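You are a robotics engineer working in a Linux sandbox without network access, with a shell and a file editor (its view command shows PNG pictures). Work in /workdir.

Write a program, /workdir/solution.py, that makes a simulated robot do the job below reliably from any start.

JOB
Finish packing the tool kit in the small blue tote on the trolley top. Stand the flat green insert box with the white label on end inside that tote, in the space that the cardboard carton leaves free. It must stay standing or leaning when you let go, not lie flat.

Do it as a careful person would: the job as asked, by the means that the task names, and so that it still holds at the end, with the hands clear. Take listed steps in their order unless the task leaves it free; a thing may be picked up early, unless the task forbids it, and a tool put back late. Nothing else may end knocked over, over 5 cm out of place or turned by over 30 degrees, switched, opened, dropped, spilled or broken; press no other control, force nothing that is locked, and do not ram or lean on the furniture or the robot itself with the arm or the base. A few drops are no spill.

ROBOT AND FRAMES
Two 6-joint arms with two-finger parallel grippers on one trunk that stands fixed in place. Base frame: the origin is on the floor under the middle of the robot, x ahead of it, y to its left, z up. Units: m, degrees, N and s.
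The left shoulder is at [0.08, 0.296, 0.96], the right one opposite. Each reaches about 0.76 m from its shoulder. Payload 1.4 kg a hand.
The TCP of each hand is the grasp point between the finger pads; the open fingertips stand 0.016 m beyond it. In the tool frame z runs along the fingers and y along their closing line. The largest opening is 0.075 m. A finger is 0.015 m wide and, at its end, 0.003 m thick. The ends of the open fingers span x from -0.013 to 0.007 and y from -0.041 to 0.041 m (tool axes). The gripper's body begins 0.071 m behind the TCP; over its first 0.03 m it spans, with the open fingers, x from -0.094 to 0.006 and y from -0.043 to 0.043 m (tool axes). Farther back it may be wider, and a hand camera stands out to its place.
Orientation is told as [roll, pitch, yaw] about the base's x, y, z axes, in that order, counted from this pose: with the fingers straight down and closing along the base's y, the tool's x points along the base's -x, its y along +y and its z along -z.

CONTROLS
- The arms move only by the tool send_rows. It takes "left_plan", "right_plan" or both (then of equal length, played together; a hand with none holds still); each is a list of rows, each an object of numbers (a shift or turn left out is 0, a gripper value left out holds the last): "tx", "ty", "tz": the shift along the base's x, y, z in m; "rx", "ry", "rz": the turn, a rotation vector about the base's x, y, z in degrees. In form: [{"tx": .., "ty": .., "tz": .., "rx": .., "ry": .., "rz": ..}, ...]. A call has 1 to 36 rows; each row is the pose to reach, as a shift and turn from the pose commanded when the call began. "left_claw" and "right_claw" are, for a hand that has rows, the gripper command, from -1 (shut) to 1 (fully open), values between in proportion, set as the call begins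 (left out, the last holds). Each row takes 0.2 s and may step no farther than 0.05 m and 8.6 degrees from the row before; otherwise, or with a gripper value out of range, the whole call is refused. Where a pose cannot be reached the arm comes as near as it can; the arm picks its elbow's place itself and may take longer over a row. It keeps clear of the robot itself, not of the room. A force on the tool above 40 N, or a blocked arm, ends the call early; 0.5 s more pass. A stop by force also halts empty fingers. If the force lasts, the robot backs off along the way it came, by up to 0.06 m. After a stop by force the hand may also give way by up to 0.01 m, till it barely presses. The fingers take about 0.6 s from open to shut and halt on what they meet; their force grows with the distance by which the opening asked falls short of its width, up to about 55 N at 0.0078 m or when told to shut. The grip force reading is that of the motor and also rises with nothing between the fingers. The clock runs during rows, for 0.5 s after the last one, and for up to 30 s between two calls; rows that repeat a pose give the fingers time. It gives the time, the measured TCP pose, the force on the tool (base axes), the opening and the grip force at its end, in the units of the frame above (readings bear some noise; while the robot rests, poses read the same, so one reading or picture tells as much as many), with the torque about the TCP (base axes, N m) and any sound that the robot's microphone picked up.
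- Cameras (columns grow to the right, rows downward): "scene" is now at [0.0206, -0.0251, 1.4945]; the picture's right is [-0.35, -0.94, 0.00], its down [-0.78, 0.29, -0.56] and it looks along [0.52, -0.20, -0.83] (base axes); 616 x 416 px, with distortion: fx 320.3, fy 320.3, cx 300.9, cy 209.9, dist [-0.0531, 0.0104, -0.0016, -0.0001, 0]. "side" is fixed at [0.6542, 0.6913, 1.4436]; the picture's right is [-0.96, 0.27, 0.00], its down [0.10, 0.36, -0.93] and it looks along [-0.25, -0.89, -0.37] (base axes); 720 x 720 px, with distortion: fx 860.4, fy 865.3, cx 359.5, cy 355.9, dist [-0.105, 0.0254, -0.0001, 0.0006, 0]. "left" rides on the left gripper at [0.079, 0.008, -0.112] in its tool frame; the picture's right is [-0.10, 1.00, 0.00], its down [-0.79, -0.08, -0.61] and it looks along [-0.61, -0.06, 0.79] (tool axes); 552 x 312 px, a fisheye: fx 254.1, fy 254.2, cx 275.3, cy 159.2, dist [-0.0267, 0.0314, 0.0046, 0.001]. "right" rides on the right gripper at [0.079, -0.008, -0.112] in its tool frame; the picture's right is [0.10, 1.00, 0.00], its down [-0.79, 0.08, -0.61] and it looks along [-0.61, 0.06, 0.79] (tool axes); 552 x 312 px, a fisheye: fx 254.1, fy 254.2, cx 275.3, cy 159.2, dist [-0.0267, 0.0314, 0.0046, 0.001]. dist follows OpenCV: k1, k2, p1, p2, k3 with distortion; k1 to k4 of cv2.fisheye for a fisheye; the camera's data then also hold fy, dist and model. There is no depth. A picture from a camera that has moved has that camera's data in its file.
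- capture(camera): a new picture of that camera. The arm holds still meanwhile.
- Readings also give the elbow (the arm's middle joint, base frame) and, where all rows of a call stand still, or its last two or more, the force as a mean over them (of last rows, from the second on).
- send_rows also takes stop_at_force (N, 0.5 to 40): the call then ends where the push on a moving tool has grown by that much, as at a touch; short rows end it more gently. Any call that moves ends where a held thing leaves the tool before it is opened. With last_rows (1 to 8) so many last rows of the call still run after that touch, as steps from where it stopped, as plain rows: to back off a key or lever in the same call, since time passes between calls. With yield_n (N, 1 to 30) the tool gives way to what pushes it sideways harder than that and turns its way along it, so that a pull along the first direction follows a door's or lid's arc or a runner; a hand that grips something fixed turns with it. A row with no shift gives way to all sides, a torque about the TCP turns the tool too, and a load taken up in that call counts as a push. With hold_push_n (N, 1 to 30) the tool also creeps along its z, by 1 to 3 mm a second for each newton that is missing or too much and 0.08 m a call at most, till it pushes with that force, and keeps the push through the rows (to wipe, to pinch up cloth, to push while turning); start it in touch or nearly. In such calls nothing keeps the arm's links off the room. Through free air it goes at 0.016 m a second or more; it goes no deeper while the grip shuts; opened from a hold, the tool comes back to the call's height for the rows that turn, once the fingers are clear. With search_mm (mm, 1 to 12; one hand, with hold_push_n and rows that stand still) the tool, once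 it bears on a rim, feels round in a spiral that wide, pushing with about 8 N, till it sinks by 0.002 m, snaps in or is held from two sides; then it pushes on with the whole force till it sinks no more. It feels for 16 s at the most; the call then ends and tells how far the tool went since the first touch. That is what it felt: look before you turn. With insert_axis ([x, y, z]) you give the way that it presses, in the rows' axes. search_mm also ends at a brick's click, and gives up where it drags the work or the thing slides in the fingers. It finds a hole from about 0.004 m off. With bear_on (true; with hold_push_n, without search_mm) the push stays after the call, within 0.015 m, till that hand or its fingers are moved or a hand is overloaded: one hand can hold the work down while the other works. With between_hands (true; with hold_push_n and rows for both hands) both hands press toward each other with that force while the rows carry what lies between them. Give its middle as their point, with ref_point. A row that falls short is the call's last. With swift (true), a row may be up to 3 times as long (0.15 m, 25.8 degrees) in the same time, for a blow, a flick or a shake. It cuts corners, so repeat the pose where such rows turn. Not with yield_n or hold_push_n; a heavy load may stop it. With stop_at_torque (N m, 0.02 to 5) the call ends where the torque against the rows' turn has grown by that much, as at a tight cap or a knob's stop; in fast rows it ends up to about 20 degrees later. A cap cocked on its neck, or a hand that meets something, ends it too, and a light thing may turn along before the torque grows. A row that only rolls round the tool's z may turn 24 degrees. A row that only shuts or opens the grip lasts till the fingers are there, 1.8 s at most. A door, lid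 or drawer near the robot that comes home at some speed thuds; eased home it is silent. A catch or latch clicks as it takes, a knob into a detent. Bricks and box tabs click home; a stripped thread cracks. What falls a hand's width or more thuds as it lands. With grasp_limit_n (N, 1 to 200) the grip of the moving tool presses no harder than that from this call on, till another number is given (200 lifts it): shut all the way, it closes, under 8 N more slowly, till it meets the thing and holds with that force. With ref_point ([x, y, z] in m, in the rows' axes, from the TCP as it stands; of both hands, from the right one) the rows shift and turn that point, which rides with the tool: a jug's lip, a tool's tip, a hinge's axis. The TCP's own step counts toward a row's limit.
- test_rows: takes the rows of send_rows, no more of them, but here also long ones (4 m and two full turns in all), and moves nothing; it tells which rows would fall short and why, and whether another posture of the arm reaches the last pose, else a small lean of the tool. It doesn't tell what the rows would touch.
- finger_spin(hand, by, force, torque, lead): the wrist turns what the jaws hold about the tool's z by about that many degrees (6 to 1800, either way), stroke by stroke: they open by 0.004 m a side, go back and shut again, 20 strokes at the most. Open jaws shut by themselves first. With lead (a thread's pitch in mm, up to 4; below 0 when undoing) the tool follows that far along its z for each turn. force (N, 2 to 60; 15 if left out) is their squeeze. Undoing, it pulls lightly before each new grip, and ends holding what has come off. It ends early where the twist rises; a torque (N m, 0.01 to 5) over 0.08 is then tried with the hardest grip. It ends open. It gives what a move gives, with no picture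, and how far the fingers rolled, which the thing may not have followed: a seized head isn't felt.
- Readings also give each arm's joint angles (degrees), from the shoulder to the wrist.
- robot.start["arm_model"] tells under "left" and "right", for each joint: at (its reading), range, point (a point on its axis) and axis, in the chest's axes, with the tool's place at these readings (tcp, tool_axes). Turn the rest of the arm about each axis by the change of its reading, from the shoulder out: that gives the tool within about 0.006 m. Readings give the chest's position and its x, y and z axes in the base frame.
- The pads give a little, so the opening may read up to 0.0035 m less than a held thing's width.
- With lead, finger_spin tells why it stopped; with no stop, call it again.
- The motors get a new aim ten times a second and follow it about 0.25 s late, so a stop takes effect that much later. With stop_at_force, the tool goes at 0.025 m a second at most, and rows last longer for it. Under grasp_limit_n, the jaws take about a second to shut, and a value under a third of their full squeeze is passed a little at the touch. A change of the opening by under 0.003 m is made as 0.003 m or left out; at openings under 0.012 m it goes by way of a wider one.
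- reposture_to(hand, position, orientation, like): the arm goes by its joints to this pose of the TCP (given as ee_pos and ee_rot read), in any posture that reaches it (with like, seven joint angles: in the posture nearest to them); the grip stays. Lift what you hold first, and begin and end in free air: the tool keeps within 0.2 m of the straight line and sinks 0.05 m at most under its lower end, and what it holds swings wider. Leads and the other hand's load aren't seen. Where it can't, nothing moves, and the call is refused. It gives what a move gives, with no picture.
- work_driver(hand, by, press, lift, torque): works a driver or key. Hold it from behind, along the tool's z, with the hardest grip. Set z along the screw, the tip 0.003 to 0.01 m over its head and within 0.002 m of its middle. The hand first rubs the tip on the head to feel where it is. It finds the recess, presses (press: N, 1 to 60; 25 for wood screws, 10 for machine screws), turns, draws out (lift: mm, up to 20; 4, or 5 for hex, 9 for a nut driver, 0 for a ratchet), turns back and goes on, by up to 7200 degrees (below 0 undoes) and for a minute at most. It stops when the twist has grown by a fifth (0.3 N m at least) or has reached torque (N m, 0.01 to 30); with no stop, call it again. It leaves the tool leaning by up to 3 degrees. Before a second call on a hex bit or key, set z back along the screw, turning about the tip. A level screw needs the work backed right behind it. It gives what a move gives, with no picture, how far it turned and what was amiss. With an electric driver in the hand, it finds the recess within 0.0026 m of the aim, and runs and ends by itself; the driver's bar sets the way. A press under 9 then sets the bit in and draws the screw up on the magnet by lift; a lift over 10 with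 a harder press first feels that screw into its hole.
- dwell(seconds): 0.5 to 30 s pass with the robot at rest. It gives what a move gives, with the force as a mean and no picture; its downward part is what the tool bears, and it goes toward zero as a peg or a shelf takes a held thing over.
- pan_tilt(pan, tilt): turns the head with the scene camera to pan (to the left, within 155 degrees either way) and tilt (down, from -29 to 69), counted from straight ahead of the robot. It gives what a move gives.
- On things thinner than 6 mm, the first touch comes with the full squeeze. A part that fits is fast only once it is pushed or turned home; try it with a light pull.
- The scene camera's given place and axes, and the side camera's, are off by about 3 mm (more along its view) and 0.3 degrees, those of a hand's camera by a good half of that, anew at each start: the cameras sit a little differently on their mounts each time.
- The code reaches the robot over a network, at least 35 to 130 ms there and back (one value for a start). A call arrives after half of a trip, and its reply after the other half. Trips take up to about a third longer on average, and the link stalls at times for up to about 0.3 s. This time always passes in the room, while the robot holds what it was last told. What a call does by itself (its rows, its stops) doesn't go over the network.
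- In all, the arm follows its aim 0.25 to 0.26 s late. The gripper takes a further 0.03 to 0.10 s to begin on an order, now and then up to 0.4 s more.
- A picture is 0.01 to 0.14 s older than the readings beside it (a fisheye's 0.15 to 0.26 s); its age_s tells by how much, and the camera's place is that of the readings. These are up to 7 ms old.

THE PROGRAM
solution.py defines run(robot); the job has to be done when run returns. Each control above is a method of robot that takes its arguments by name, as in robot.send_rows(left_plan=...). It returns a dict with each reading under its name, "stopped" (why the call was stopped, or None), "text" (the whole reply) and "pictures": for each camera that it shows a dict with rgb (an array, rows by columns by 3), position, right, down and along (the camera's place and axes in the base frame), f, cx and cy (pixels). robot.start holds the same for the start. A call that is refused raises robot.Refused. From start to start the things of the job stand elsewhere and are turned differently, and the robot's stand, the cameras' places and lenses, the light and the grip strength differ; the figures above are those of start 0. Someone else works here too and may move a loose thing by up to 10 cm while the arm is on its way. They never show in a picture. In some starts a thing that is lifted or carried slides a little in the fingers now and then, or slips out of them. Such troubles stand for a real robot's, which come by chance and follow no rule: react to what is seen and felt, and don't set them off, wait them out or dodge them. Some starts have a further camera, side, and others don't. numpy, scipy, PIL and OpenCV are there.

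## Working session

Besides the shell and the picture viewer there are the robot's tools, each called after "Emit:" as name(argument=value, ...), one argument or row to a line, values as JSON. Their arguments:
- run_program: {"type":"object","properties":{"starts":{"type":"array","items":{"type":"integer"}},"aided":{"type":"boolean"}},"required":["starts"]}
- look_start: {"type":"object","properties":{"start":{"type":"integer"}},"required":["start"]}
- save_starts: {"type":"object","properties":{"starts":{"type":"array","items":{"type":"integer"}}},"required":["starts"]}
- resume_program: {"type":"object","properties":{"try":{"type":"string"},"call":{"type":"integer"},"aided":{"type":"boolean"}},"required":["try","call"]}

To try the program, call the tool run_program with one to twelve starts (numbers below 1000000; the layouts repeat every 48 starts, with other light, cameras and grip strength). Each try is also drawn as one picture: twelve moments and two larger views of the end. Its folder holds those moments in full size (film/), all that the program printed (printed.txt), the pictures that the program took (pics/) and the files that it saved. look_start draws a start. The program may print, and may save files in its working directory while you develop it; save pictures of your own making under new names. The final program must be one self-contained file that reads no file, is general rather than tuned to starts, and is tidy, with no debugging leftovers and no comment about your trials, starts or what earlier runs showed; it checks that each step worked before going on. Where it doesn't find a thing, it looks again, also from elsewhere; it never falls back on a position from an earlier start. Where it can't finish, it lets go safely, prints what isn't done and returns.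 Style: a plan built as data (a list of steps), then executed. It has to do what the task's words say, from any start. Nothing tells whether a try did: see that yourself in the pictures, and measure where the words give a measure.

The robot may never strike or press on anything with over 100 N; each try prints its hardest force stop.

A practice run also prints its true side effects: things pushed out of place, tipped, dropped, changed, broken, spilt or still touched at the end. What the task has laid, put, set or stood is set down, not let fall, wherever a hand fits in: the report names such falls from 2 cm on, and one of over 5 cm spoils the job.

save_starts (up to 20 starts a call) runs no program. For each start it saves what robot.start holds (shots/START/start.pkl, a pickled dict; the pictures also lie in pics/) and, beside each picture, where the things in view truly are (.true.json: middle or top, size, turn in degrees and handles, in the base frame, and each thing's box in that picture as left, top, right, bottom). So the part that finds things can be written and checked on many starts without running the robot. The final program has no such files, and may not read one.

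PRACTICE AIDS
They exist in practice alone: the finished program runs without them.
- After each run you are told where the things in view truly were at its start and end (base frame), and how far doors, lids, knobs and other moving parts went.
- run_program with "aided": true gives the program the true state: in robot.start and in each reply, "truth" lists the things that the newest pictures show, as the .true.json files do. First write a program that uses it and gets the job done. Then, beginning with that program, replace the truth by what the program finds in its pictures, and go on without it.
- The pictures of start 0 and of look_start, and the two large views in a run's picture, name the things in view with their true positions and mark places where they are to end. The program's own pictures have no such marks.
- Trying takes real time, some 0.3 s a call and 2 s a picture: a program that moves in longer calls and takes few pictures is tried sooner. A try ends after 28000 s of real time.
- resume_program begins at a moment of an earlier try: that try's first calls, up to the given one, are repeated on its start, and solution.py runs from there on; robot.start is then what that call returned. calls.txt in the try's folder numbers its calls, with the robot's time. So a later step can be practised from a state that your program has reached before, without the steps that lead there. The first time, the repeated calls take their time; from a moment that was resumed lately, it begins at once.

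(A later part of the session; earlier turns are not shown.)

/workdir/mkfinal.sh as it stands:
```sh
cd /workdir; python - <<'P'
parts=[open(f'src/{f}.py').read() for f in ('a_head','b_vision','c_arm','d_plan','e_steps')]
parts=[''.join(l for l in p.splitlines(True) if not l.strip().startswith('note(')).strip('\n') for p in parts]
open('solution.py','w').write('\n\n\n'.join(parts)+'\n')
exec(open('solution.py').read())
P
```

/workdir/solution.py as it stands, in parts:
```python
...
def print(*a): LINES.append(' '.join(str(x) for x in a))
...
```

```bash
cd /workdir; cat src/b_vision.py
```

```text
# ------------------------------------------------------------------ vision

FACES = [(3, 2, 1, 0), (4, 5, 6, 7), (0, 1, 5, 4), (1, 2, 6, 5), (2, 3, 7, 6), (3, 0, 4, 7)]
LID_CORNERS = cuboid(LID, (0, 0, (BOX[2] - LID[2]) / 2))
BASE_CORNERS = cuboid(BOX - (0, 0, LID[2]), (0, 0, LID[2] / 2))
TOTE_CORNERS = np.r_[cuboid(TOTE + (0.002, 0.002, 0), (0, 0, TOTE[2] / 2))[:4],
                     cuboid(RIM, (0, 0, TOTE[2] - RIM[2] / 2))[4:]]
CELL, FINE_CELL = 0.002, 0.0008
WORK_AREA = (0.15, 1.10, -0.65, 0.55)
PROBES = np.diag([2e-4] * 3 + [0.2] * 3)
ON_THE_TOP = (0.05, 0.05, 0.0002, 0.05, 0.05, 20)

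Face = namedtuple("Face", "label_up view")


def project(picture, points):
    """Pixel places of points in the base frame; NaN for those out of sight."""
    axes = np.array([picture["right"], picture["down"], picture["along"]])
    x, y, z = np.moveaxis((points - np.asarray(picture["position"])) @ axes.T, -1, 0)
    k = picture["dist"]
    radius = np.hypot(x, y) + 1e-9
    angle = np.arctan2(radius, z)
    if picture["model"] == "fisheye":
        scale = angle * np.polyval([k[3], k[2], k[1], k[0], 1], angle ** 2) / radius
        u, v = x * scale, y * scale
    else:
        a, b = x / np.maximum(z, 1e-3), y / np.maximum(z, 1e-3)
        r2 = a * a + b * b
        scale = np.polyval([k[4], k[1], k[0], 1], r2)
        u = a * scale + 2 * k[2] * a * b + k[3] * (r2 + 2 * a * a)
        v = b * scale + k[2] * (r2 + 2 * b * b) + 2 * k[3] * a * b
    pixels = np.stack([picture["f"] * u + picture["cx"], picture["fy"] * v + picture["cy"]], -1)
    return np.where((angle < 1.05)[..., None], pixels, np.nan)


def sample(image, pixels):
    """The image's values at an array of pixel places; NaN outside it."""
    at = np.nan_to_num(pixels, nan=-9).astype(np.float32)
    return cv2.remap(np.float32(image), at[..., 0], at[..., 1], cv2.INTER_LINEAR,
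                     borderValue=(np.nan,) * 3)


def top_view(picture, height, area=WORK_AREA):
    """The points of a level plane and the colours that the picture shows there."""
    x, y = np.meshgrid(np.arange(*area[:2], CELL), np.arange(*area[2:], CELL), indexing="ij")
    points = np.stack([x, y, np.full_like(x, height)], -1)
    return points, sample(picture["rgb"], project(picture, points))


def tints(colours):
    """Red and blue against green as log ratios, which a shadow leaves alone."""
    logs = np.log(np.float32(colours) + 8)
    return logs[..., 0] - logs[..., 1], logs[..., 2] - logs[..., 1]


def is_blue(colours):
    red, blue = tints(colours)
    return (blue > 0.35) & (red < -0.2)


def is_mat(colours):
    red, blue = tints(colours)
    return (red < -0.25) & (blue < 0.1) & (colours[..., 1] > 25)


def is_card(colours):
    red, blue = tints(colours)
    return (red > 0.05) & (blue < -0.2) & (colours[..., 0] > 50)


def paleness(colours, mat_red):
    """1 on the label and the clear lid, 0 on the mat, the tote and the hand."""
    red, blue = tints(colours)
    neutral = np.clip((red + 0.42) / 0.2, 0, 1) * (red < 0.25) * (np.abs(blue) < 0.35)
    bright = np.clip((colours[..., 0] / mat_red - 0.9) / 0.8, 0, 1)
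    return np.nan_to_num(neutral * bright)


def greenness(colours):
    """1 on the box's own vivid green, 0 on the duller mat and on all else."""
    red, blue = tints(colours)
    return np.nan_to_num(np.clip((-0.65 - red) / 0.25, 0, 1) * (blue < 0.1))


def extra_green(colours):
    return colours[..., 1] - np.maximum(colours[..., 0], 0.45 * colours[..., 2])


def likeness(colours, label_up, mat_red=20):
    return paleness(colours, mat_red) if label_up else greenness(colours)


def blobs(mask):
    """The connected patches of a mask, largest first."""
    mask = cv2.morphologyEx(np.uint8(mask), cv2.MORPH_OPEN, np.ones((3, 3), np.uint8))
    _, labels, stats, _ = cv2.connectedComponentsWithStats(mask)
    return [labels == k + 1 for k in np.argsort(-stats[1:, cv2.CC_STAT_AREA])[:4]]


def outline(corners, pose, eye):
    """Points along the edges that bound a body seen from eye, and their directions."""
    at = place(pose, corners)
    edges = set()
    for face in FACES:
        a, b, c = at[list(face[:3])]
        if np.cross(b - a, c - b) @ (eye - a) > 0:
            edges ^= {frozenset(pair) for pair in zip(face, face[1:] + face[:1])}
    points, ways = [], []
    for a, b in (corners[sorted(edge)] for edge in edges or [(4, 5)]):
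        length = norm(b - a)
        if length > 0.02:
            points.append(a + np.linspace(0.1, 0.9, 10 + int(length / 0.01))[:, None] * (b - a))
            ways.append(np.tile((b - a) / length, (len(points[-1]), 1)))
    return np.concatenate(points), np.concatenate(ways)


def improve(change, misses, spread, weigh):
    """One Gauss-Newton step on the change of a pose, held back by its spread."""
    miss = misses(change)
    slope = np.stack([(miss - misses(change + probe)) / probe.sum() for probe in PROBES], 1)
    known = np.isfinite(slope).all(1)
    slope, miss, weight = slope[known], miss[known], weigh(miss)[known]
    stiffness = np.array(spread) ** -2.0
    return change + np.linalg.solve(slope.T * weight @ slope + np.diag(stiffness),
                                    slope.T @ (weight * miss) - change * stiffness)


def fit_outline(picture, image, corners, guess, spread, reach):
    """Fit a body to the edges of an image that is brighter on it than round it.

    spread tells how far each of the six coordinates may stray from the guess,
    and reach how many pixels off the edges may be. Returns the pose and the
    share of the outline that lies on an edge.
    """
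    image = cv2.GaussianBlur(np.float32(image), (0, 0), 0.7)
    change = np.zeros(6)
    for span in np.geomspace(reach, 2, 6):
        pose = nudged(guess, change)
        points, ways = outline(corners, pose, np.asarray(picture["position"]))
        pixels = project(picture, place(pose, points))
        along = project(picture, place(pose, points + 1e-3 * ways)) - pixels
        along /= norm(along, axis=1, keepdims=True)
        out = along[:, ::-1] * (1, -1)
        middle = project(picture, place(pose, corners).mean(0))
        out *= np.sign(np.sum(out * (pixels - middle), 1, keepdims=True))
        steps = np.arange(-span - 0.5, span + 0.6, 0.25)
        rays = pixels[:, None] + steps[:, None] * out[:, None]
        profile = sum(sample(image, rays + k * along[:, None]) for k in (-1, 0, 1)) / 3
        drop = np.nan_to_num(profile[:, :-4] - profile[:, 4:])
        peak = np.argmax(drop * np.exp(-0.5 * (steps[2:-2] / span) ** 2), 1)
        peak = np.clip(peak, 1, drop.shape[1] - 2)
        before, strength, after = (drop[np.arange(len(peak)), peak + k] for k in (-1, 0, 1))
        rest = 0.125 * (before - after) / np.minimum(before + after - 2 * strength, -1e-6)
        seen = strength > 4
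        edge = (pixels + (steps[2 + peak] + np.clip(rest, -0.25, 0.25))[:, None] * out)[seen]

        def misses(trial):
            pixels = project(picture, place(nudged(guess, trial), points[seen]))
            return np.sum((edge - pixels) * out[seen], 1)

        trust = np.minimum(strength[seen] / 12, 1)
        for _ in range(4):
            change = improve(change, misses, spread, lambda miss: trust / (1 + (4 * miss / span) ** 2))
    in_sight = np.isfinite(profile[:, len(steps) // 2]).sum()
    return nudged(guess, change), np.sum(np.abs(misses(change)) < 1) / max(in_sight, 0.3 * len(points))


def find_top(picture):
    """The outline of the trolley's green top, or None."""
    points, colours = top_view(picture, TOP)
    mat = is_mat(colours) & (colours[..., 1] > 0.62 * np.nanmedian(colours[is_mat(colours), 1]))
    found = blobs(cv2.erode(np.uint8(mat), np.ones((5, 5), np.uint8)))
    if not found or found[0].sum() * CELL ** 2 < 0.1:
        return None
    return cv2.convexHull(np.float32(points[found[0], :2]))[:, 0]


def fit_tote(picture, guess, spread, reach):
    """The tote's pose near a guess and the share of its outline that was found."""
    return fit_outline(picture, np.float32(picture["rgb"]) @ (0, -1, 1), TOTE_CORNERS, guess, spread, reach)


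def find_tote(picture):
    """The pose of the middle of the tote's foot, with x along it, or None."""
    points, colours = top_view(picture, TOP + TOTE[2])
    for blob in blobs(is_blue(colours)):
        seen = np.float32(points[blob, :2])
        if not 0.015 < len(seen) * CELL ** 2 < 0.09:
            continue
        hull = cv2.convexHull(seen)[:, 0]
        ways = turn("z", np.arange(0, 360, 7.5))[:, :2, 0]
        eye = np.asarray(picture["position"])
        squeeze = (eye[2] - TOP - TOTE[2]) / (eye[2] - TOP - TOTE_CORNERS[:, 2:])
        best = None
        for yaw in range(0, 180, 3):
            pose = shift(*hull.mean(0), TOP) @ turn("z", yaw)
            for _ in range(3):
                drawn = eye[:2] + (place(pose, TOTE_CORNERS)[:, :2] - eye[:2]) * squeeze
                gaps = (hull @ ways.T).max(0) - (drawn @ ways.T).max(0)
                pose[:2, 3] += 2 * gaps @ ways / len(ways)
            if best is None or np.abs(gaps).mean() < best[0]:
                best = np.abs(gaps).mean(), pose
        pose, share = fit_tote(picture, best[1], ON_THE_TOP, 7)
        if share > 0.6:
            return pose
    return None


def find_carton(picture, tote):
    """The stretch of the tote's length that the carton takes up, or None."""
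    x, y = np.meshgrid(*(np.arange(-half, half, CELL) for half in TOTE_INSIDE / 2), indexing="ij")
    inside = np.stack([x, y, np.full_like(x, TOTE_FLOOR - TOP + CARTON_HEIGHT)], -1)
    found = blobs(is_card(sample(picture["rgb"], project(picture, place(tote, inside)))))
    if not found or found[0].sum() * CELL ** 2 < 0.0004:
        return None
    return x[found[0]].min(), x[found[0]].max()


def find_clutter(picture, top):
    """Poses and half sizes of the dark things on the top."""
    points, colours = top_view(picture, TOP + 0.02)
    red, blue = tints(colours)
    grey = (np.abs(red) < 0.2) & (np.abs(blue) < 0.3)
    dark = grey & (colours[..., 1] < np.median(colours[is_mat(colours), 1]))
    corners = np.int32((top - points[0, 0, :2]) / CELL)[:, ::-1]
    on_top = cv2.erode(cv2.fillConvexPoly(np.zeros(dark.shape, np.uint8), corners, 1), np.ones((15, 15)))
    found = [blob for blob in blobs(dark & on_top) if blob.sum() * CELL ** 2 > 0.004]
    return [(shift(*middle, TOP) @ turn("z", yaw), np.r_[np.divide(size, 2), 0.05])
            for middle, size, yaw in (cv2.minAreaRect(np.float32(points[blob, :2])) for blob in found)]


def match_box(picture, height, area, label_up, least):
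    """Level poses at which the picture shows something like the box's upper face, best first."""
    points, colours = top_view(picture, height + BOX[2], area)
    mat = is_mat(colours)
    like = np.float32(likeness(colours, label_up, max(np.median(colours[mat, 0]), 35) if mat.any() else 35))
    unknown = np.float32(is_blue(colours))
    steps = np.arange(-34, 35) * CELL
    cells = np.stack(np.meshgrid(steps, steps, indexing="ij"), -1)
    yaws, scores = range(0, 180, 6), []
    for yaw in yaws:
        beyond = (np.abs(cells @ turn("z", yaw)[:2, :2]) - LID[:2] / 2).max(-1)
        parts = beyond < -0.002, abs(beyond - 0.008) < 0.004
        core, ring = (np.float32(part / part.sum()) for part in parts)
        in_sight = np.maximum(1 - 0.8 * cv2.filter2D(unknown, -1, core), 0.5)
        scores.append(cv2.filter2D(like, -1, core - ring) / in_sight)
    best = np.max(scores, 0)
    while best.max() > least:
        at = np.unravel_index(np.argmax(best), best.shape)
        yaw = yaws[np.argmax([score[at] for score in scores])]
        yield shift(*points[at][:2], height + BOX[2] / 2) @ turn("z", yaw)
        best[norm(points - points[at], axis=-1) < 0.05] = 0


def fit_box(picture, guess, label_up, spread, reach):
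    """The box's pose near a guess and the share of the outline of its upper part that was found."""
    rgb = np.float32(picture["rgb"])
    image, corners = (rgb[..., ::2].min(-1), LID_CORNERS) if label_up else (extra_green(rgb), BASE_CORNERS)
    return fit_outline(picture, image, corners, guess, spread, reach)


def find_box(picture, room):
    """The pose of the box where it lies flat on the top, and whether its label is up; or None."""
    for label_up, least_outline in ((True, 0.6), (False, 0.4)):
        for guess in match_box(picture, TOP, WORK_AREA, label_up, 0.72):
            ray = np.linspace(guess[:3, 3], picture["position"], 200)
            if room.on_top(ray[0]) > 0 and not room.in_tote(ray[0]) and room.distance(ray).min() > 0.002:
                reach = 0.012 * picture["f"] / norm(ray[-1] - ray[0])
                pose, share = fit_box(picture, guess, label_up, ON_THE_TOP, reach)
                if share > least_outline:
                    return pose, label_up
    return None


def shows_box(picture, poses):
    """Whether the picture shows the upper half of the box's face at one of these poses."""
    x, y = grid(np.linspace(0, 0.042, 12), np.linspace(-0.013, 0.013, 7))
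    colours = sample(picture["rgb"], project(picture, place(poses, np.c_[x, y, 0 * x + BOX[2] / 2])))
    return max(likeness(colours, label_up).mean(-1).max() for label_up in (True, False)) > 0.7


def face_view(picture, pose, label_up, margin=(0, 0)):
    """The upper face of a box at this pose, straightened: its label, or else its green against the rest."""
    rows, columns = np.add((56, 21) if label_up else (70, 33), margin)
    x, y = np.mgrid[-rows:rows + 1, -columns:columns + 1] * FINE_CELL
    colours = sample(picture["rgb"], project(picture, place(pose, np.stack([x, y, 0 * x + BOX[2] / 2], -1))))
    view = np.log(colours[..., 1] + 8) if label_up else extra_green(colours)
    hidden = np.isnan(colours[..., 1]) | (is_blue(colours) & label_up)
    return np.where(cv2.dilate(np.uint8(hidden), np.ones((7, 7))), np.nan, view)


def detail(view, blur):
    """The detail of a view at one scale, free of light and shade."""
    known = np.isfinite(view)
    fine, coarse = (cv2.GaussianBlur(np.nan_to_num(view), (0, 0), width)
                    / (cv2.GaussianBlur(np.float32(known), (0, 0), width) + 1e-6)
                    for width in (blur, 3 * blur))
    rest = np.where(known, fine - coarse, np.nan)
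    return rest / np.sqrt(np.nansum(rest ** 2) / (known.sum() + 1) + 1e-6)


def track_face(picture, face, guesses, spread):
    """The box's pose at which an earlier view of its face fits the picture, and how well it fits.

    The search begins round each of the guesses, of which the first is the likeliest.
    """
    margin, starts = np.array([35, 12]), []
    for guess in guesses:
        wide = face_view(picture, guess, face.label_up, margin)
        image, template = (np.float32(np.nan_to_num(detail(view, 2))) for view in (wide, face.view))
        scores = cv2.matchTemplate(image, template, cv2.TM_CCORR_NORMED)
        offset = np.unravel_index(np.argmax(scores), scores.shape) - margin
        starts.append((scores.max(), guess @ shift(*offset * FINE_CELL)))
    change = difference(max(starts, key=lambda start: start[0])[1], guesses[0])
    for blur in (3, 1.5):

        def misses(trial):
            view = face_view(picture, nudged(guesses[0], trial), face.label_up)
            return (detail(face.view + 0 * view, blur) - detail(view + 0 * face.view, blur)).ravel()

        for _ in range(8):
            change = improve(change, misses, spread, lambda miss: 0.2 / blur ** 2 / (1 + (2 * miss) ** 2))
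    miss = misses(change)
    miss = miss[np.isfinite(miss)]
    fit = 1 - np.mean(miss ** 2) / 2 if len(miss) > 0.35 * face.view.size else 0
    return nudged(guesses[0], change), fit


def seen_from(picture, frame):
    """The same picture with its camera told in another frame."""
    axes = {name: np.asarray(picture[name]) @ frame[:3, :3] for name in ("right", "down", "along")}
    return {**picture, **axes, "position": (picture["position"] - frame[:3, 3]) @ frame[:3, :3]}
```

```bash
cd /workdir; for s in 119 65 263 113 311 359; do echo "== $s"; grep -B7 -A2 "^Trouble" runs/029_start$s/notes.txt | grep -v "left the tool\|STOP" | grep "Trouble\|('box'\|sight\|miss\|MOVE" | cut -c1-200; done
```

```text
== 119
      [132 scene] ('box', [0.466, -0.25, 0.906], 79.0, 0, [0.9, 0.913]) ('tote', [0.6, -0.031], -90.0)
   132 MOVE stand True [ 0.4691 -0.2588] -101.582 [ 0.0354 -0.      0.0124] [-0.2756  0.     -0.9613] False
      [134 right] ('box', [0.431, -0.32, 0.906], 71.0, 0, [0.9, 0.913]) ('tote', [0.6, -0.031], -90.0)
   134 sight 1.0 [-0.0322 -0.0609 -0.0005  2.8618 -2.6098 -6.7529]
Trouble: could not find it with the hand's camera: the box is not where it was
   142 sight 1.0 [ 0.0026  0.0198 -0.0033  0.487  -1.8675  2.5865]
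   144 miss 0.97 [-0.009  -0.0054  0.0243] [ 0.0012  0.0209 -0.0045  1.2249 -2.0796  2.6098]
   149 miss 0.937 [-0.0005 -0.0012  0.0049] [ 0.0002  0.0204 -0.0037  1.3257 -2.1437  2.6023]
   156 miss 0.949 [0.0025 0.0015 0.0053] [ 0.0005  0.0196 -0.0036  1.3444 -2.0172  2.5677]
   160 miss 0.946 [0.0021 0.0016 0.0052] [ 0.0006  0.018  -0.0038  1.4971 -2.1242  2.3896]
Trouble: could not bring the fingers round it: the fingers do not get to the box
== 65
      [45 scene] ('box', [0.415, -0.269, 0.906], 113.0, 0, [0.9, 0.913]) ('tote', [0.55, -0.031], -90.0)
   45 MOVE stand True [ 0.4251 -0.2675] 114.375 [0.0362 0.     0.0126] [-0.3256  0.     -0.9455] False
      [47 right] ('box', [0.385, -0.202, 0.906], 113.0, 0, [0.9, 0.913]) ('tote', [0.55, -0.031], -90.0)
   47 sight 1.0 [-0.0338  0.0508 -0.0001 -1.7491  0.1231 -2.0849]
Trouble: could not find it with the hand's camera: the box is not where it was
== 263
      [84 right] ('box', [0.46, -0.254, 0.921], 81.0, 0, [0.914, 0.927]) ('tote', [0.6, -0.031], -90.0)
      [86 scene] ('box', [0.49, -0.265, 0.906], 89.0, 0, [0.9, 0.913]) ('tote', [0.6, -0.031], -90.0)
   92 MOVE carry True [ 0.4943 -0.2663] 88.361 [-0.0054  0.001   0.0126] [ 0.3368 -0.0594 -0.9397] [ 0.47  -0.245]
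      [94 right] ('box', [0.457, -0.307, 0.906], 91.0, 0, [0.9, 0.913]) ('tote', [0.6, -0.031], -90.0)
   94 sight 1.0 [-0.003   0.0001  0.0037  0.9116 -2.2113  0.438 ]
   97 miss 0.196 [ 0.0116 -0.0068  0.0211] [-0.0062 -0.0039  0.0061  1.0288 -2.2963  2.7204]
Trouble: could not close in on it: the box is not where it was
== 113
   4 MOVE drag True [ 0.6732 -0.2032] 115.145 [0.0029 0.0109 0.0268] [-0.183  -0.683  -0.7071] [ 0.6025 -0.2739]
   6 sight 1.0 [ 0.0098  0.007  -0.0104 -1.853   5.0288 -1.1374]
      [9 right] ('box', [0.61, -0.202, 0.906], 118.0, 0, [0.9, 0.913]) ('tote', [0.55, -0.031], -90.0)
   9 miss 0.212 [0.0153 0.0066 0.0117] [ 0.0159 -0.0035 -0.0016 -1.1459  5.2698 -1.5266]
Trouble: could not close in on it: the box is not where it was
== 311
   6 sight 1.0 [-0.0117 -0.0035  0.0141  0.5062 -2.6754 -0.4695]
   9 miss 0.978 [0.0088 0.0009 0.0166] [-0.0148 -0.0067  0.0169  0.3335 -3.0848 -0.5035]
Trouble: could not bear on the lid: the fingers feel no box under them
      [23 scene] ('box', [0.698, -0.316, 0.906], 60.0, 0, [0.9, 0.913]) ('tote', [0.6, -0.031], -90.0)
== 359
   6 sight 1.0 [-0.0005  0.0043  0.0153  0.6783 -2.5884  0.0583]
   9 miss 0.977 [0.0071 0.0033 0.0199] [-0.0023  0.0025  0.0177  0.374  -3.0865  0.2084]
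Trouble: could not bear on the lid: the fingers feel no box under them
      [26 scene] ('box', [0.692, -0.315, 0.906], 61.0, 0, [0.9, 0.913]) ('tote', [0.6, -0.031], -90.0)
```

```bash
cd /workdir; cp -r src src_v6; sh mkfinal.sh; cp solution.py final_v2.py; echo "note calls: $(grep -c 'note(' solution.py)"; echo "truth/open/pickle: $(grep -c 'truth\|open(\|pickle' solution.py)"; awk 'length>110{print FILENAME": "FNR": "length}' solution.py; wc -l solution.py; python3 -m pyflakes solution.py 2>&1 | head; python3 - <<'EOF'
import ast,re
src=open('/workdir/solution.py').read(); t=ast.parse(src)
names=set()
for n in ast.walk(t):
    if isinstance(n,(ast.FunctionDef,ast.ClassDef)): names.add(n.name)
for n in t.body:
    if isinstance(n,ast.Assign):
        for x in ast.walk(n.targets[0]):
            if isinstance(x,ast.Name): names.add(x.id)
print('unused:',[n for n in names if len(re.findall(r'\b'+n+r'\b',src))<2])
EOF
grep -n "#" solution.py
```

```text
note calls: 0
truth/open/pickle: 0
1297 solution.py
python3.13: No module named pyflakes
unused: ['run']
19:# The work place. The box's frame has x along it and z out of its label.
30:# ---------------------------------------------------------------- geometry
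95:# ------------------------------------------------------------------ vision
429:# ------------------------------------------------------ the arm and its room
431:# The right arm: its shoulder, its links, the wrist in the tool's frame and the joints' ranges.
442:# The joints are soft: a tool bears on something if its command lies well below it and it feels a push.
691:# ------------------------------------------------------- choosing the moves
702:# A move takes the box at a pose with a grip (the tool's pose in the box's frame) to a goal on the top.
704:# A stand leans the box on one wall of the tote, coming from a pose above it.
911:# --------------------------------------------------------------- the steps
920:# How far a pose may be from where it is expected (three shifts, three turns).
944:    # Looking round
994:    # Reaching for the box
1052:    # Holding the box
1090:        # The plain underside tells the pose too coarsely for small changes.
1110:    # Laying the box on the top
1145:    # Standing the box in the tote
1206:# --------------------------------------------------------------- the plans
```

Emit:
run_program(
  starts=[32,33,34,35,36,37,38,39,40,41,42,43],
)

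```text
start 32: the program ran to its end; ended at 145 s after 94 calls; force stops 0; side effects: none; picture: runs/030_start32/film.png
truly, at the start (base frame, m): carbide insert box middle [0.505, -0.311, 0.906], turned -102.0 degrees; small parts tote middle [0.55, -0.031, 0.95], turned -90.0 degrees; circlips carton middle [0.55, -0.086, 0.925], turned -90.0 degrees; hand tap middle [0.429, -0.148, 0.526], turned 60.0 degrees; ring gauge middle [0.45, 0.335, 0.528], turned -90.0 degrees; flange nut middle [0.43, 0.135, 0.528], turned -90.0 degrees; steel bush middle [0.5, -0.255, 0.54], turned -90.0 degrees; hand tap middle [0.498, 0.203, 0.524], turned 40.0 degrees
truly, at the end (base frame, m): carbide insert box middle [0.595, 0.018, 0.953], turned 4.0 degrees; small parts tote middle [0.55, -0.031, 0.95], turned -90.0 degrees; ring gauge middle [0.45, 0.335, 0.528], turned -90.0 degrees; flange nut middle [0.43, 0.135, 0.528], turned -90.0 degrees; hand tap middle [0.498, 0.203, 0.524], turned 40.0 degrees; circlips carton middle [0.55, -0.086, 0.925], turned -90.0 degrees
Trouble: could not close in on it: the box is not where it was
Trouble: could not lift it: stopped in row 3 (right hand): the held thing left the tool; the commanded pose is now the measured one
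Trouble: could not tip it upright over the tote: stopped in row 4 (right hand): the held thing left the tool; the commanded pose is now the measured one
The job is done: the insert box stands on end in the tote.

start 33: the program ran to its end; ended at 103 s after 67 calls; force stops 0; side effects: none; picture: runs/030_start33/film.png
truly, at the start (base frame, m): carbide insert box middle [0.529, -0.328, 0.906], turned -114.0 degrees; small parts tote middle [0.55, -0.031, 0.95], turned -90.0 degrees; circlips carton middle [0.55, -0.086, 0.925], turned -90.0 degrees; hand tap middle [0.429, -0.148, 0.526], turned 60.0 degrees; flange nut middle [0.43, 0.135, 0.528], turned -90.0 degrees; ring gauge middle [0.45, 0.335, 0.528], turned -90.0 degrees; steel bush middle [0.5, -0.255, 0.54], turned -90.0 degrees; hand tap middle [0.498, 0.203, 0.524], turned 40.0 degrees
truly, at the end (base frame, m): carbide insert box middle [0.595, -0.012, 0.953], turned 0.0 degrees; small parts tote middle [0.55, -0.031, 0.95], turned -90.0 degrees; flange nut middle [0.43, 0.135, 0.528], turned -90.0 degrees; ring gauge middle [0.45, 0.335, 0.528], turned -90.0 degrees; hand tap middle [0.498, 0.203, 0.524], turned 40.0 degrees; circlips carton middle [0.55, -0.086, 0.925], turned -90.0 degrees
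Trouble: could not lift it: stopped in row 1 (right hand): the held thing left the tool; the commanded pose is now the measured one
The job is done: the insert box stands on end in the tote.

start 34: the program ran to its end; ended at 74 s after 49 calls; force stops 0; side effects: none; picture: runs/030_start34/film.png
truly, at the start (base frame, m): carbide insert box middle [0.494, -0.258, 0.906], turned 32.0 degrees; small parts tote middle [0.55, -0.031, 0.95], turned -90.0 degrees; circlips carton middle [0.55, -0.086, 0.925], turned -90.0 degrees; hand tap middle [0.429, -0.148, 0.526], turned 60.0 degrees; flange nut middle [0.43, 0.135, 0.528], turned -90.0 degrees; ring gauge middle [0.45, 0.335, 0.528], turned -90.0 degrees; steel bush middle [0.5, -0.255, 0.54], turned -90.0 degrees; hand tap middle [0.498, 0.203, 0.524], turned 40.0 degrees
truly, at the end (base frame, m): carbide insert box middle [0.597, 0.012, 0.953], turned -180.0 degrees; small parts tote middle [0.55, -0.031, 0.95], turned -90.0 degrees; flange nut middle [0.43, 0.135, 0.528], turned -90.0 degrees; ring gauge middle [0.45, 0.335, 0.528], turned -90.0 degrees; hand tap middle [0.498, 0.203, 0.524], turned 40.0 degrees; circlips carton middle [0.55, -0.086, 0.925], turned -90.0 degrees
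The job is done: the insert box stands on end in the tote.

start 35: the program ran to its end; ended at 100 s after 72 calls; force stops 0; side effects: none; picture: runs/030_start35/film.png
truly, at the start (base frame, m): carbide insert box middle [0.62, -0.37, 0.906], turned 82.0 degrees; small parts tote middle [0.55, -0.031, 0.95], turned -90.0 degrees; circlips carton middle [0.55, -0.086, 0.925], turned -90.0 degrees; hand tap middle [0.429, -0.148, 0.526], turned 60.0 degrees; flange nut middle [0.43, 0.135, 0.528], turned -90.0 degrees; ring gauge middle [0.45, 0.335, 0.528], turned -90.0 degrees; steel bush middle [0.5, -0.255, 0.54], turned -90.0 degrees; hand tap middle [0.498, 0.203, 0.524], turned 40.0 degrees
truly, at the end (base frame, m): carbide insert box middle [0.596, 0.013, 0.953], turned -180.0 degrees; small parts tote middle [0.55, -0.031, 0.95], turned -90.0 degrees; flange nut middle [0.43, 0.135, 0.528], turned -90.0 degrees; ring gauge middle [0.45, 0.335, 0.528], turned -90.0 degrees; hand tap middle [0.498, 0.203, 0.524], turned 40.0 degrees; circlips carton middle [0.55, -0.086, 0.925], turned -90.0 degrees
Trouble: could not close in on it: the box is not where it was
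The job is done: the insert box stands on end in the tote.

start 36: the program ran to its end; ended at 125 s after 92 calls; force stops 0; side effects: none; picture: runs/030_start36/film.png
truly, at the start (base frame, m): carbide insert box middle [0.608, -0.365, 0.906], turned -95.0 degrees; small parts tote middle [0.55, -0.031, 0.95], turned -90.0 degrees; circlips carton middle [0.55, -0.086, 0.925], turned -90.0 degrees; hand tap middle [0.429, -0.148, 0.526], turned 60.0 degrees; ring gauge middle [0.45, 0.335, 0.528], turned -90.0 degrees; flange nut middle [0.43, 0.135, 0.528], turned -90.0 degrees; steel bush middle [0.5, -0.255, 0.54], turned -90.0 degrees; hand tap middle [0.498, 0.203, 0.524], turned 40.0 degrees
truly, at the end (base frame, m): carbide insert box middle [0.596, 0.014, 0.953], turned 179.0 degrees; small parts tote middle [0.55, -0.031, 0.95], turned -90.0 degrees; ring gauge middle [0.45, 0.335, 0.528], turned -90.0 degrees; flange nut middle [0.43, 0.135, 0.528], turned -90.0 degrees; hand tap middle [0.498, 0.203, 0.524], turned 40.0 degrees; circlips carton middle [0.55, -0.086, 0.925], turned -90.0 degrees
The job is done: the insert box stands on end in the tote.

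start 37: the program ran to its end; ended at 123 s after 83 calls; force stops 0; side effects: none; picture: runs/030_start37/film.png
truly, at the start (base frame, m): carbide insert box middle [0.577, -0.27, 0.906], turned -2.0 degrees; small parts tote middle [0.6, -0.031, 0.95], turned -90.0 degrees; circlips carton middle [0.6, -0.086, 0.925], turned -90.0 degrees; ring gauge middle [0.5, 0.335, 0.528], turned -90.0 degrees; steel bush middle [0.55, -0.255, 0.54], turned -90.0 degrees; hand tap middle [0.479, -0.148, 0.526], turned 60.0 degrees; flange nut middle [0.48, 0.135, 0.528], turned -90.0 degrees; hand tap middle [0.548, 0.203, 0.524], turned 40.0 degrees
truly, at the end (base frame, m): carbide insert box middle [0.645, -0.014, 0.953], turned -178.0 degrees; small parts tote middle [0.6, -0.031, 0.95], turned -90.0 degrees; ring gauge middle [0.5, 0.335, 0.528], turned -90.0 degrees; flange nut middle [0.48, 0.135, 0.528], turned -90.0 degrees; hand tap middle [0.548, 0.203, 0.524], turned 40.0 degrees
Trouble: could not close in on it: the box is not where it was
Trouble: could not check the grip: the box has slid to the fingertips
Trouble: could not carry the box to a free place: the box is not in the fingers
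The job is done: the insert box stands on end in the tote.

start 38: the program ran to its end; ended at 79 s after 52 calls; force stops 0; side effects: none; picture: runs/030_start38/film.png
truly, at the start (base frame, m): carbide insert box middle [0.566, -0.286, 0.906], turned 120.0 degrees; small parts tote middle [0.6, -0.031, 0.95], turned -90.0 degrees; circlips carton middle [0.6, -0.086, 0.925], turned -90.0 degrees; ring gauge middle [0.5, 0.335, 0.528], turned -90.0 degrees; steel bush middle [0.55, -0.255, 0.54], turned -90.0 degrees; hand tap middle [0.479, -0.148, 0.526], turned 60.0 degrees; flange nut middle [0.48, 0.135, 0.528], turned -90.0 degrees; hand tap middle [0.548, 0.203, 0.524], turned 40.0 degrees
truly, at the end (base frame, m): carbide insert box middle [0.646, -0.016, 0.953], turned 2.0 degrees; small parts tote middle [0.6, -0.031, 0.95], turned -90.0 degrees; ring gauge middle [0.5, 0.335, 0.528], turned -90.0 degrees; flange nut middle [0.48, 0.135, 0.528], turned -90.0 degrees; hand tap middle [0.548, 0.203, 0.524], turned 40.0 degrees
The job is done: the insert box stands on end in the tote.

start 39: the program ran to its end; ended at 157 s after 92 calls; force stops 0; side effects: none; picture: runs/030_start39/film.png
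truly, at the start (base frame, m): carbide insert box middle [0.665, -0.186, 0.906], turned -15.0 degrees; small parts tote middle [0.55, -0.031, 0.95], turned -90.0 degrees; circlips carton middle [0.55, -0.086, 0.925], turned -90.0 degrees; ring gauge middle [0.45, 0.335, 0.528], turned -90.0 degrees; hand tap middle [0.429, -0.148, 0.526], turned 60.0 degrees; steel bush middle [0.5, -0.255, 0.54], turned -90.0 degrees; flange nut middle [0.43, 0.135, 0.528], turned -90.0 degrees; hand tap middle [0.498, 0.203, 0.524], turned 40.0 degrees
truly, at the end (base frame, m): carbide insert box middle [0.597, 0.012, 0.953], turned 180.0 degrees; small parts tote middle [0.55, -0.031, 0.95], turned -90.0 degrees; ring gauge middle [0.45, 0.335, 0.528], turned -90.0 degrees; flange nut middle [0.43, 0.135, 0.528], turned -90.0 degrees; hand tap middle [0.498, 0.203, 0.524], turned 40.0 degrees; circlips carton middle [0.55, -0.086, 0.925], turned -90.0 degrees
Trouble: could not close in on it: the box is not where it was
Trouble: could not bring the fingers round it: the box is not where it was
The job is done: the insert box stands on end in the tote.

start 40: the program ran to its end; ended at 90 s after 56 calls; force stops 0; side effects: none; picture: runs/030_start40/film.png
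truly, at the start (base frame, m): carbide insert box middle [0.511, -0.338, 0.906], turned -125.0 degrees; small parts tote middle [0.55, -0.081, 0.95], turned -90.0 degrees; circlips carton middle [0.55, -0.136, 0.925], turned -90.0 degrees; hand tap middle [0.429, -0.198, 0.526], turned 60.0 degrees; ring gauge middle [0.45, 0.285, 0.528], turned -90.0 degrees; steel bush middle [0.5, -0.305, 0.54], turned -90.0 degrees; flange nut middle [0.43, 0.085, 0.528], turned -90.0 degrees; hand tap middle [0.498, 0.153, 0.524], turned 40.0 degrees
truly, at the end (base frame, m): carbide insert box middle [0.596, -0.031, 0.953], turned 0.0 degrees; small parts tote middle [0.55, -0.081, 0.95], turned -90.0 degrees; ring gauge middle [0.45, 0.285, 0.528], turned -90.0 degrees; flange nut middle [0.43, 0.085, 0.528], turned -90.0 degrees; hand tap middle [0.498, 0.153, 0.524], turned 40.0 degrees; circlips carton middle [0.55, -0.136, 0.925], turned -90.0 degrees
Trouble: could not close in on it: the box is not where it was
The job is done: the insert box stands on end in the tote.

start 41: the program ran to its end; ended at 49 s after 29 calls; force stops 0; side effects: none; picture: runs/030_start41/film.png
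truly, at the start (base frame, m): carbide insert box middle [0.437, -0.333, 0.906], turned -61.0 degrees; small parts tote middle [0.55, -0.081, 0.95], turned -90.0 degrees; circlips carton middle [0.55, -0.136, 0.925], turned -90.0 degrees; hand tap middle [0.429, -0.198, 0.526], turned 60.0 degrees; ring gauge middle [0.45, 0.285, 0.528], turned -90.0 degrees; steel bush middle [0.5, -0.305, 0.54], turned -90.0 degrees; flange nut middle [0.43, 0.085, 0.528], turned -90.0 degrees; hand tap middle [0.498, 0.153, 0.524], turned 40.0 degrees
truly, at the end (base frame, m): carbide insert box middle [0.596, -0.032, 0.953], turned -179.0 degrees; small parts tote middle [0.55, -0.081, 0.95], turned -90.0 degrees; ring gauge middle [0.45, 0.285, 0.528], turned -90.0 degrees; flange nut middle [0.43, 0.085, 0.528], turned -90.0 degrees; hand tap middle [0.498, 0.153, 0.524], turned 40.0 degrees; circlips carton middle [0.55, -0.136, 0.925], turned -90.0 degrees
The job is done: the insert box stands on end in the tote.

start 42: the program ran to its end; ended at 80 s after 56 calls; force stops 0; side effects: none; picture: runs/030_start42/film.png
truly, at the start (base frame, m): carbide insert box middle [0.607, -0.223, 0.906], turned 143.0 degrees; small parts tote middle [0.55, -0.031, 0.95], turned -90.0 degrees; circlips carton middle [0.55, -0.086, 0.925], turned -90.0 degrees; hand tap middle [0.429, -0.148, 0.526], turned 60.0 degrees; flange nut middle [0.43, 0.135, 0.528], turned -90.0 degrees; ring gauge middle [0.45, 0.335, 0.528], turned -90.0 degrees; steel bush middle [0.5, -0.255, 0.54], turned -90.0 degrees; hand tap middle [0.498, 0.203, 0.524], turned 40.0 degrees
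truly, at the end (base frame, m): carbide insert box middle [0.595, 0.015, 0.953], turned 0.0 degrees; small parts tote middle [0.55, -0.031, 0.95], turned -90.0 degrees; flange nut middle [0.43, 0.135, 0.528], turned -90.0 degrees; ring gauge middle [0.45, 0.335, 0.528], turned -90.0 degrees; hand tap middle [0.498, 0.203, 0.524], turned 40.0 degrees; circlips carton middle [0.55, -0.086, 0.925], turned -90.0 degrees
The job is done: the insert box stands on end in the tote.

start 43: the program ran to its end; ended at 256 s after 168 calls; force stops 0; side effects: none; picture: runs/030_start43/film.png
truly, at the start (base frame, m): carbide insert box middle [0.624, -0.298, 0.906], turned 22.0 degrees; small parts tote middle [0.55, -0.031, 0.95], turned -90.0 degrees; circlips carton middle [0.55, -0.086, 0.925], turned -90.0 degrees; hand tap middle [0.429, -0.148, 0.526], turned 60.0 degrees; flange nut middle [0.43, 0.135, 0.528], turned -90.0 degrees; steel bush middle [0.5, -0.255, 0.54], turned -90.0 degrees; ring gauge middle [0.45, 0.335, 0.528], turned -90.0 degrees; hand tap middle [0.498, 0.203, 0.524], turned 40.0 degrees
truly, at the end (base frame, m): carbide insert box middle [0.594, 0.016, 0.952], turned 0.0 degrees; small parts tote middle [0.551, -0.031, 0.95], turned -90.0 degrees; flange nut middle [0.43, 0.135, 0.528], turned -90.0 degrees; ring gauge middle [0.45, 0.335, 0.528], turned -90.0 degrees; hand tap middle [0.498, 0.203, 0.524], turned 40.0 degrees; circlips carton middle [0.551, -0.086, 0.925], turned -90.0 degrees
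Trouble: could not close in on it: the box is not where it was
Trouble: could not carry the box to a free place: the box is not in the fingers
Trouble: could not tip it upright over the tote: stopped in row 15 (right hand): the held thing left the tool; the commanded pose is now the measured one
Trouble: could not tip it upright over the tote: stopped in row 7 (right hand): the held thing left the tool; the commanded pose is now the measured one
Trouble: could not lift it: stopped in row 3 (right hand): the held thing left the tool; the commanded pose is now the measured one
The job is done: the insert box stands on end in the tote.
```

View /workdir/runs/030_start43/film.png

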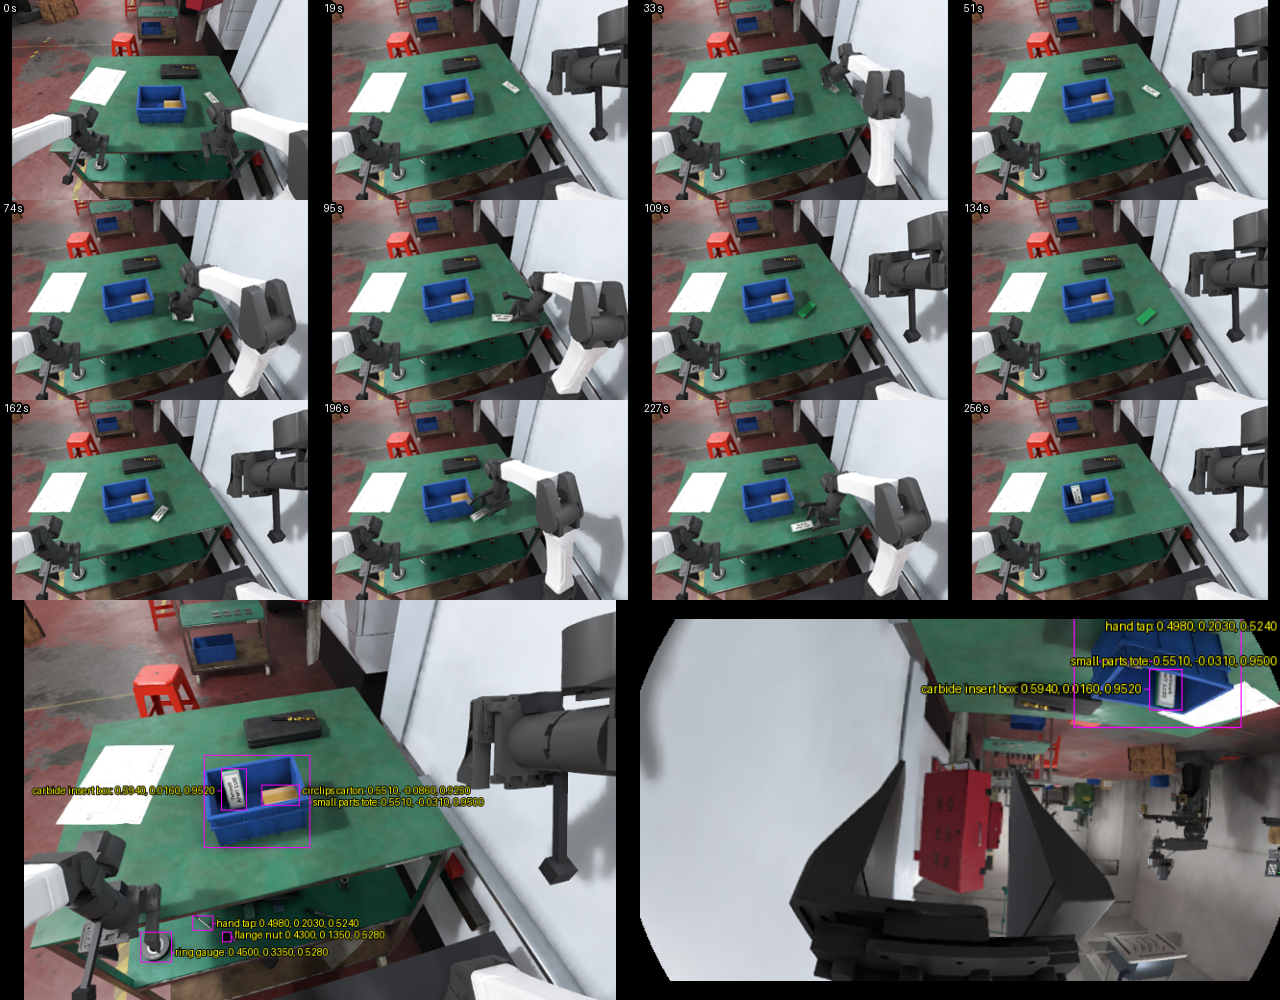

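View /workdir/runs/030_start37/film.png

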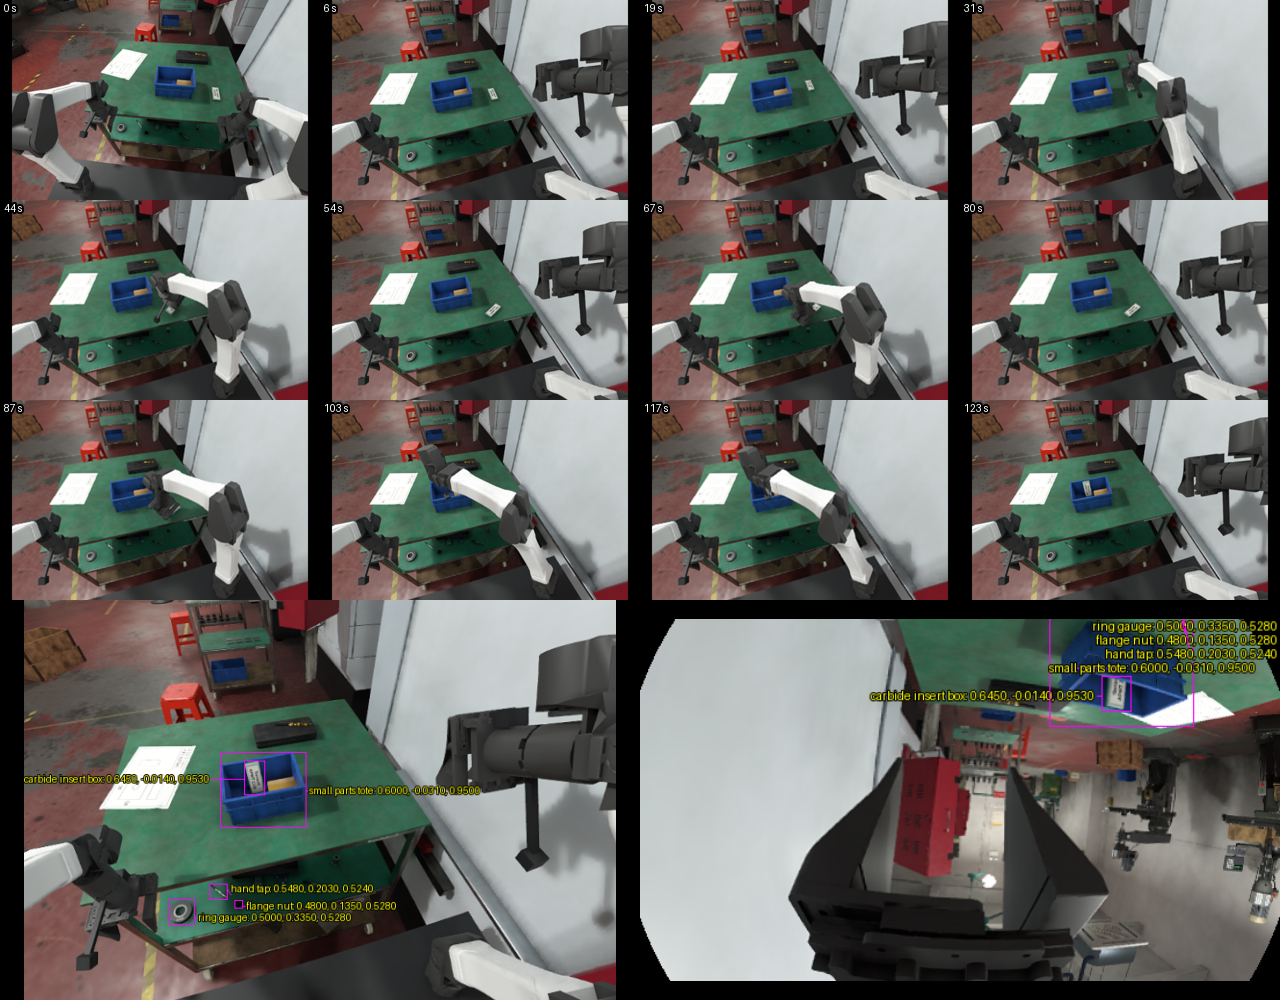

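```bash
cd /workdir; ls runs/030_start43 runs/030_start43/film runs/030_start43/pics; grep -n -i "thud\|sound\|left the tool" runs/030_start*/calls.txt | cut -c1-220; sed -n 1,12p runs/030_start43/calls.txt | cut -c1-200
```

```text
runs/030_start43:
calls.txt
film
film.png
pics
printed.txt
solution.py

runs/030_start43/film:
00_0s.png
01_19s.png
02_33s.png
03_51s.png
04_74s.png
05_95s.png
06_109s.png
07_134s.png
08_162s.png
09_196s.png
10_227s.png
11_256s.png

runs/030_start43/pics:
000_left.json
000_left.png
000_right.json
000_right.png
000_scene.json
000_scene.png
000_side.json
000_side.png
005_scene.json
005_scene.png
008_right.json
008_right.png
010_right.json
010_right.png
015_scene.json
015_scene.png
018_right.json
018_right.png
020_right.json
020_right.png
027_right.json
027_right.png
039_scene.json
039_scene.png
042_right.json
042_right.png
044_right.json
044_right.png
047_right.json
047_right.png
054_right.json
054_right.png
067_scene.json
067_scene.png
070_right.json
070_right.png
072_right.json
072_right.png
074_right.json
074_right.png
079_right.json
079_right.png
087_scene.json
087_scene.png
090_right.json
090_right.png
092_right.json
092_right.png
094_right.json
094_right.png
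106_scene.json
106_scene.png
109_right.json
109_right.png
111_right.json
111_right.png
113_right.json
113_right.png
115_right.json
115_right.png
120_right.json
120_right.png
127_scene.json
127_scene.png
129_right.json
129_right.png
133_right.json
133_right.png
135_right.json
135_right.png
143_scene.json
143_scene.png
145_right.json
145_right.png
148_right.json
148_right.png
154_right.json
154_right.png
166_scene.json
166_scene.png
168_right.json
168_right.png
170_right.json
170_right.png
172_right.json
172_right.png
178_right.json
178_right.png
181_right.json
181_right.png
183_right.json
183_right.png
184_scene.json
184_scene.png
186_right.json
186_right.png
188_right.json
188_right.png
197_scene.json
197_scene.png
1 1.4 s send_rows
2 4.5 s send_rows
3 5.7 s pan_tilt
4 5.8 s capture
5 11.5 s send_rows
6 11.6 s capture
7 13.2 s send_rows
8 13.3 s capture
9 14.8 s send_rows
10 18.8 s send_rows
11 19.9 s pan_tilt
12 19.9 s capture
```

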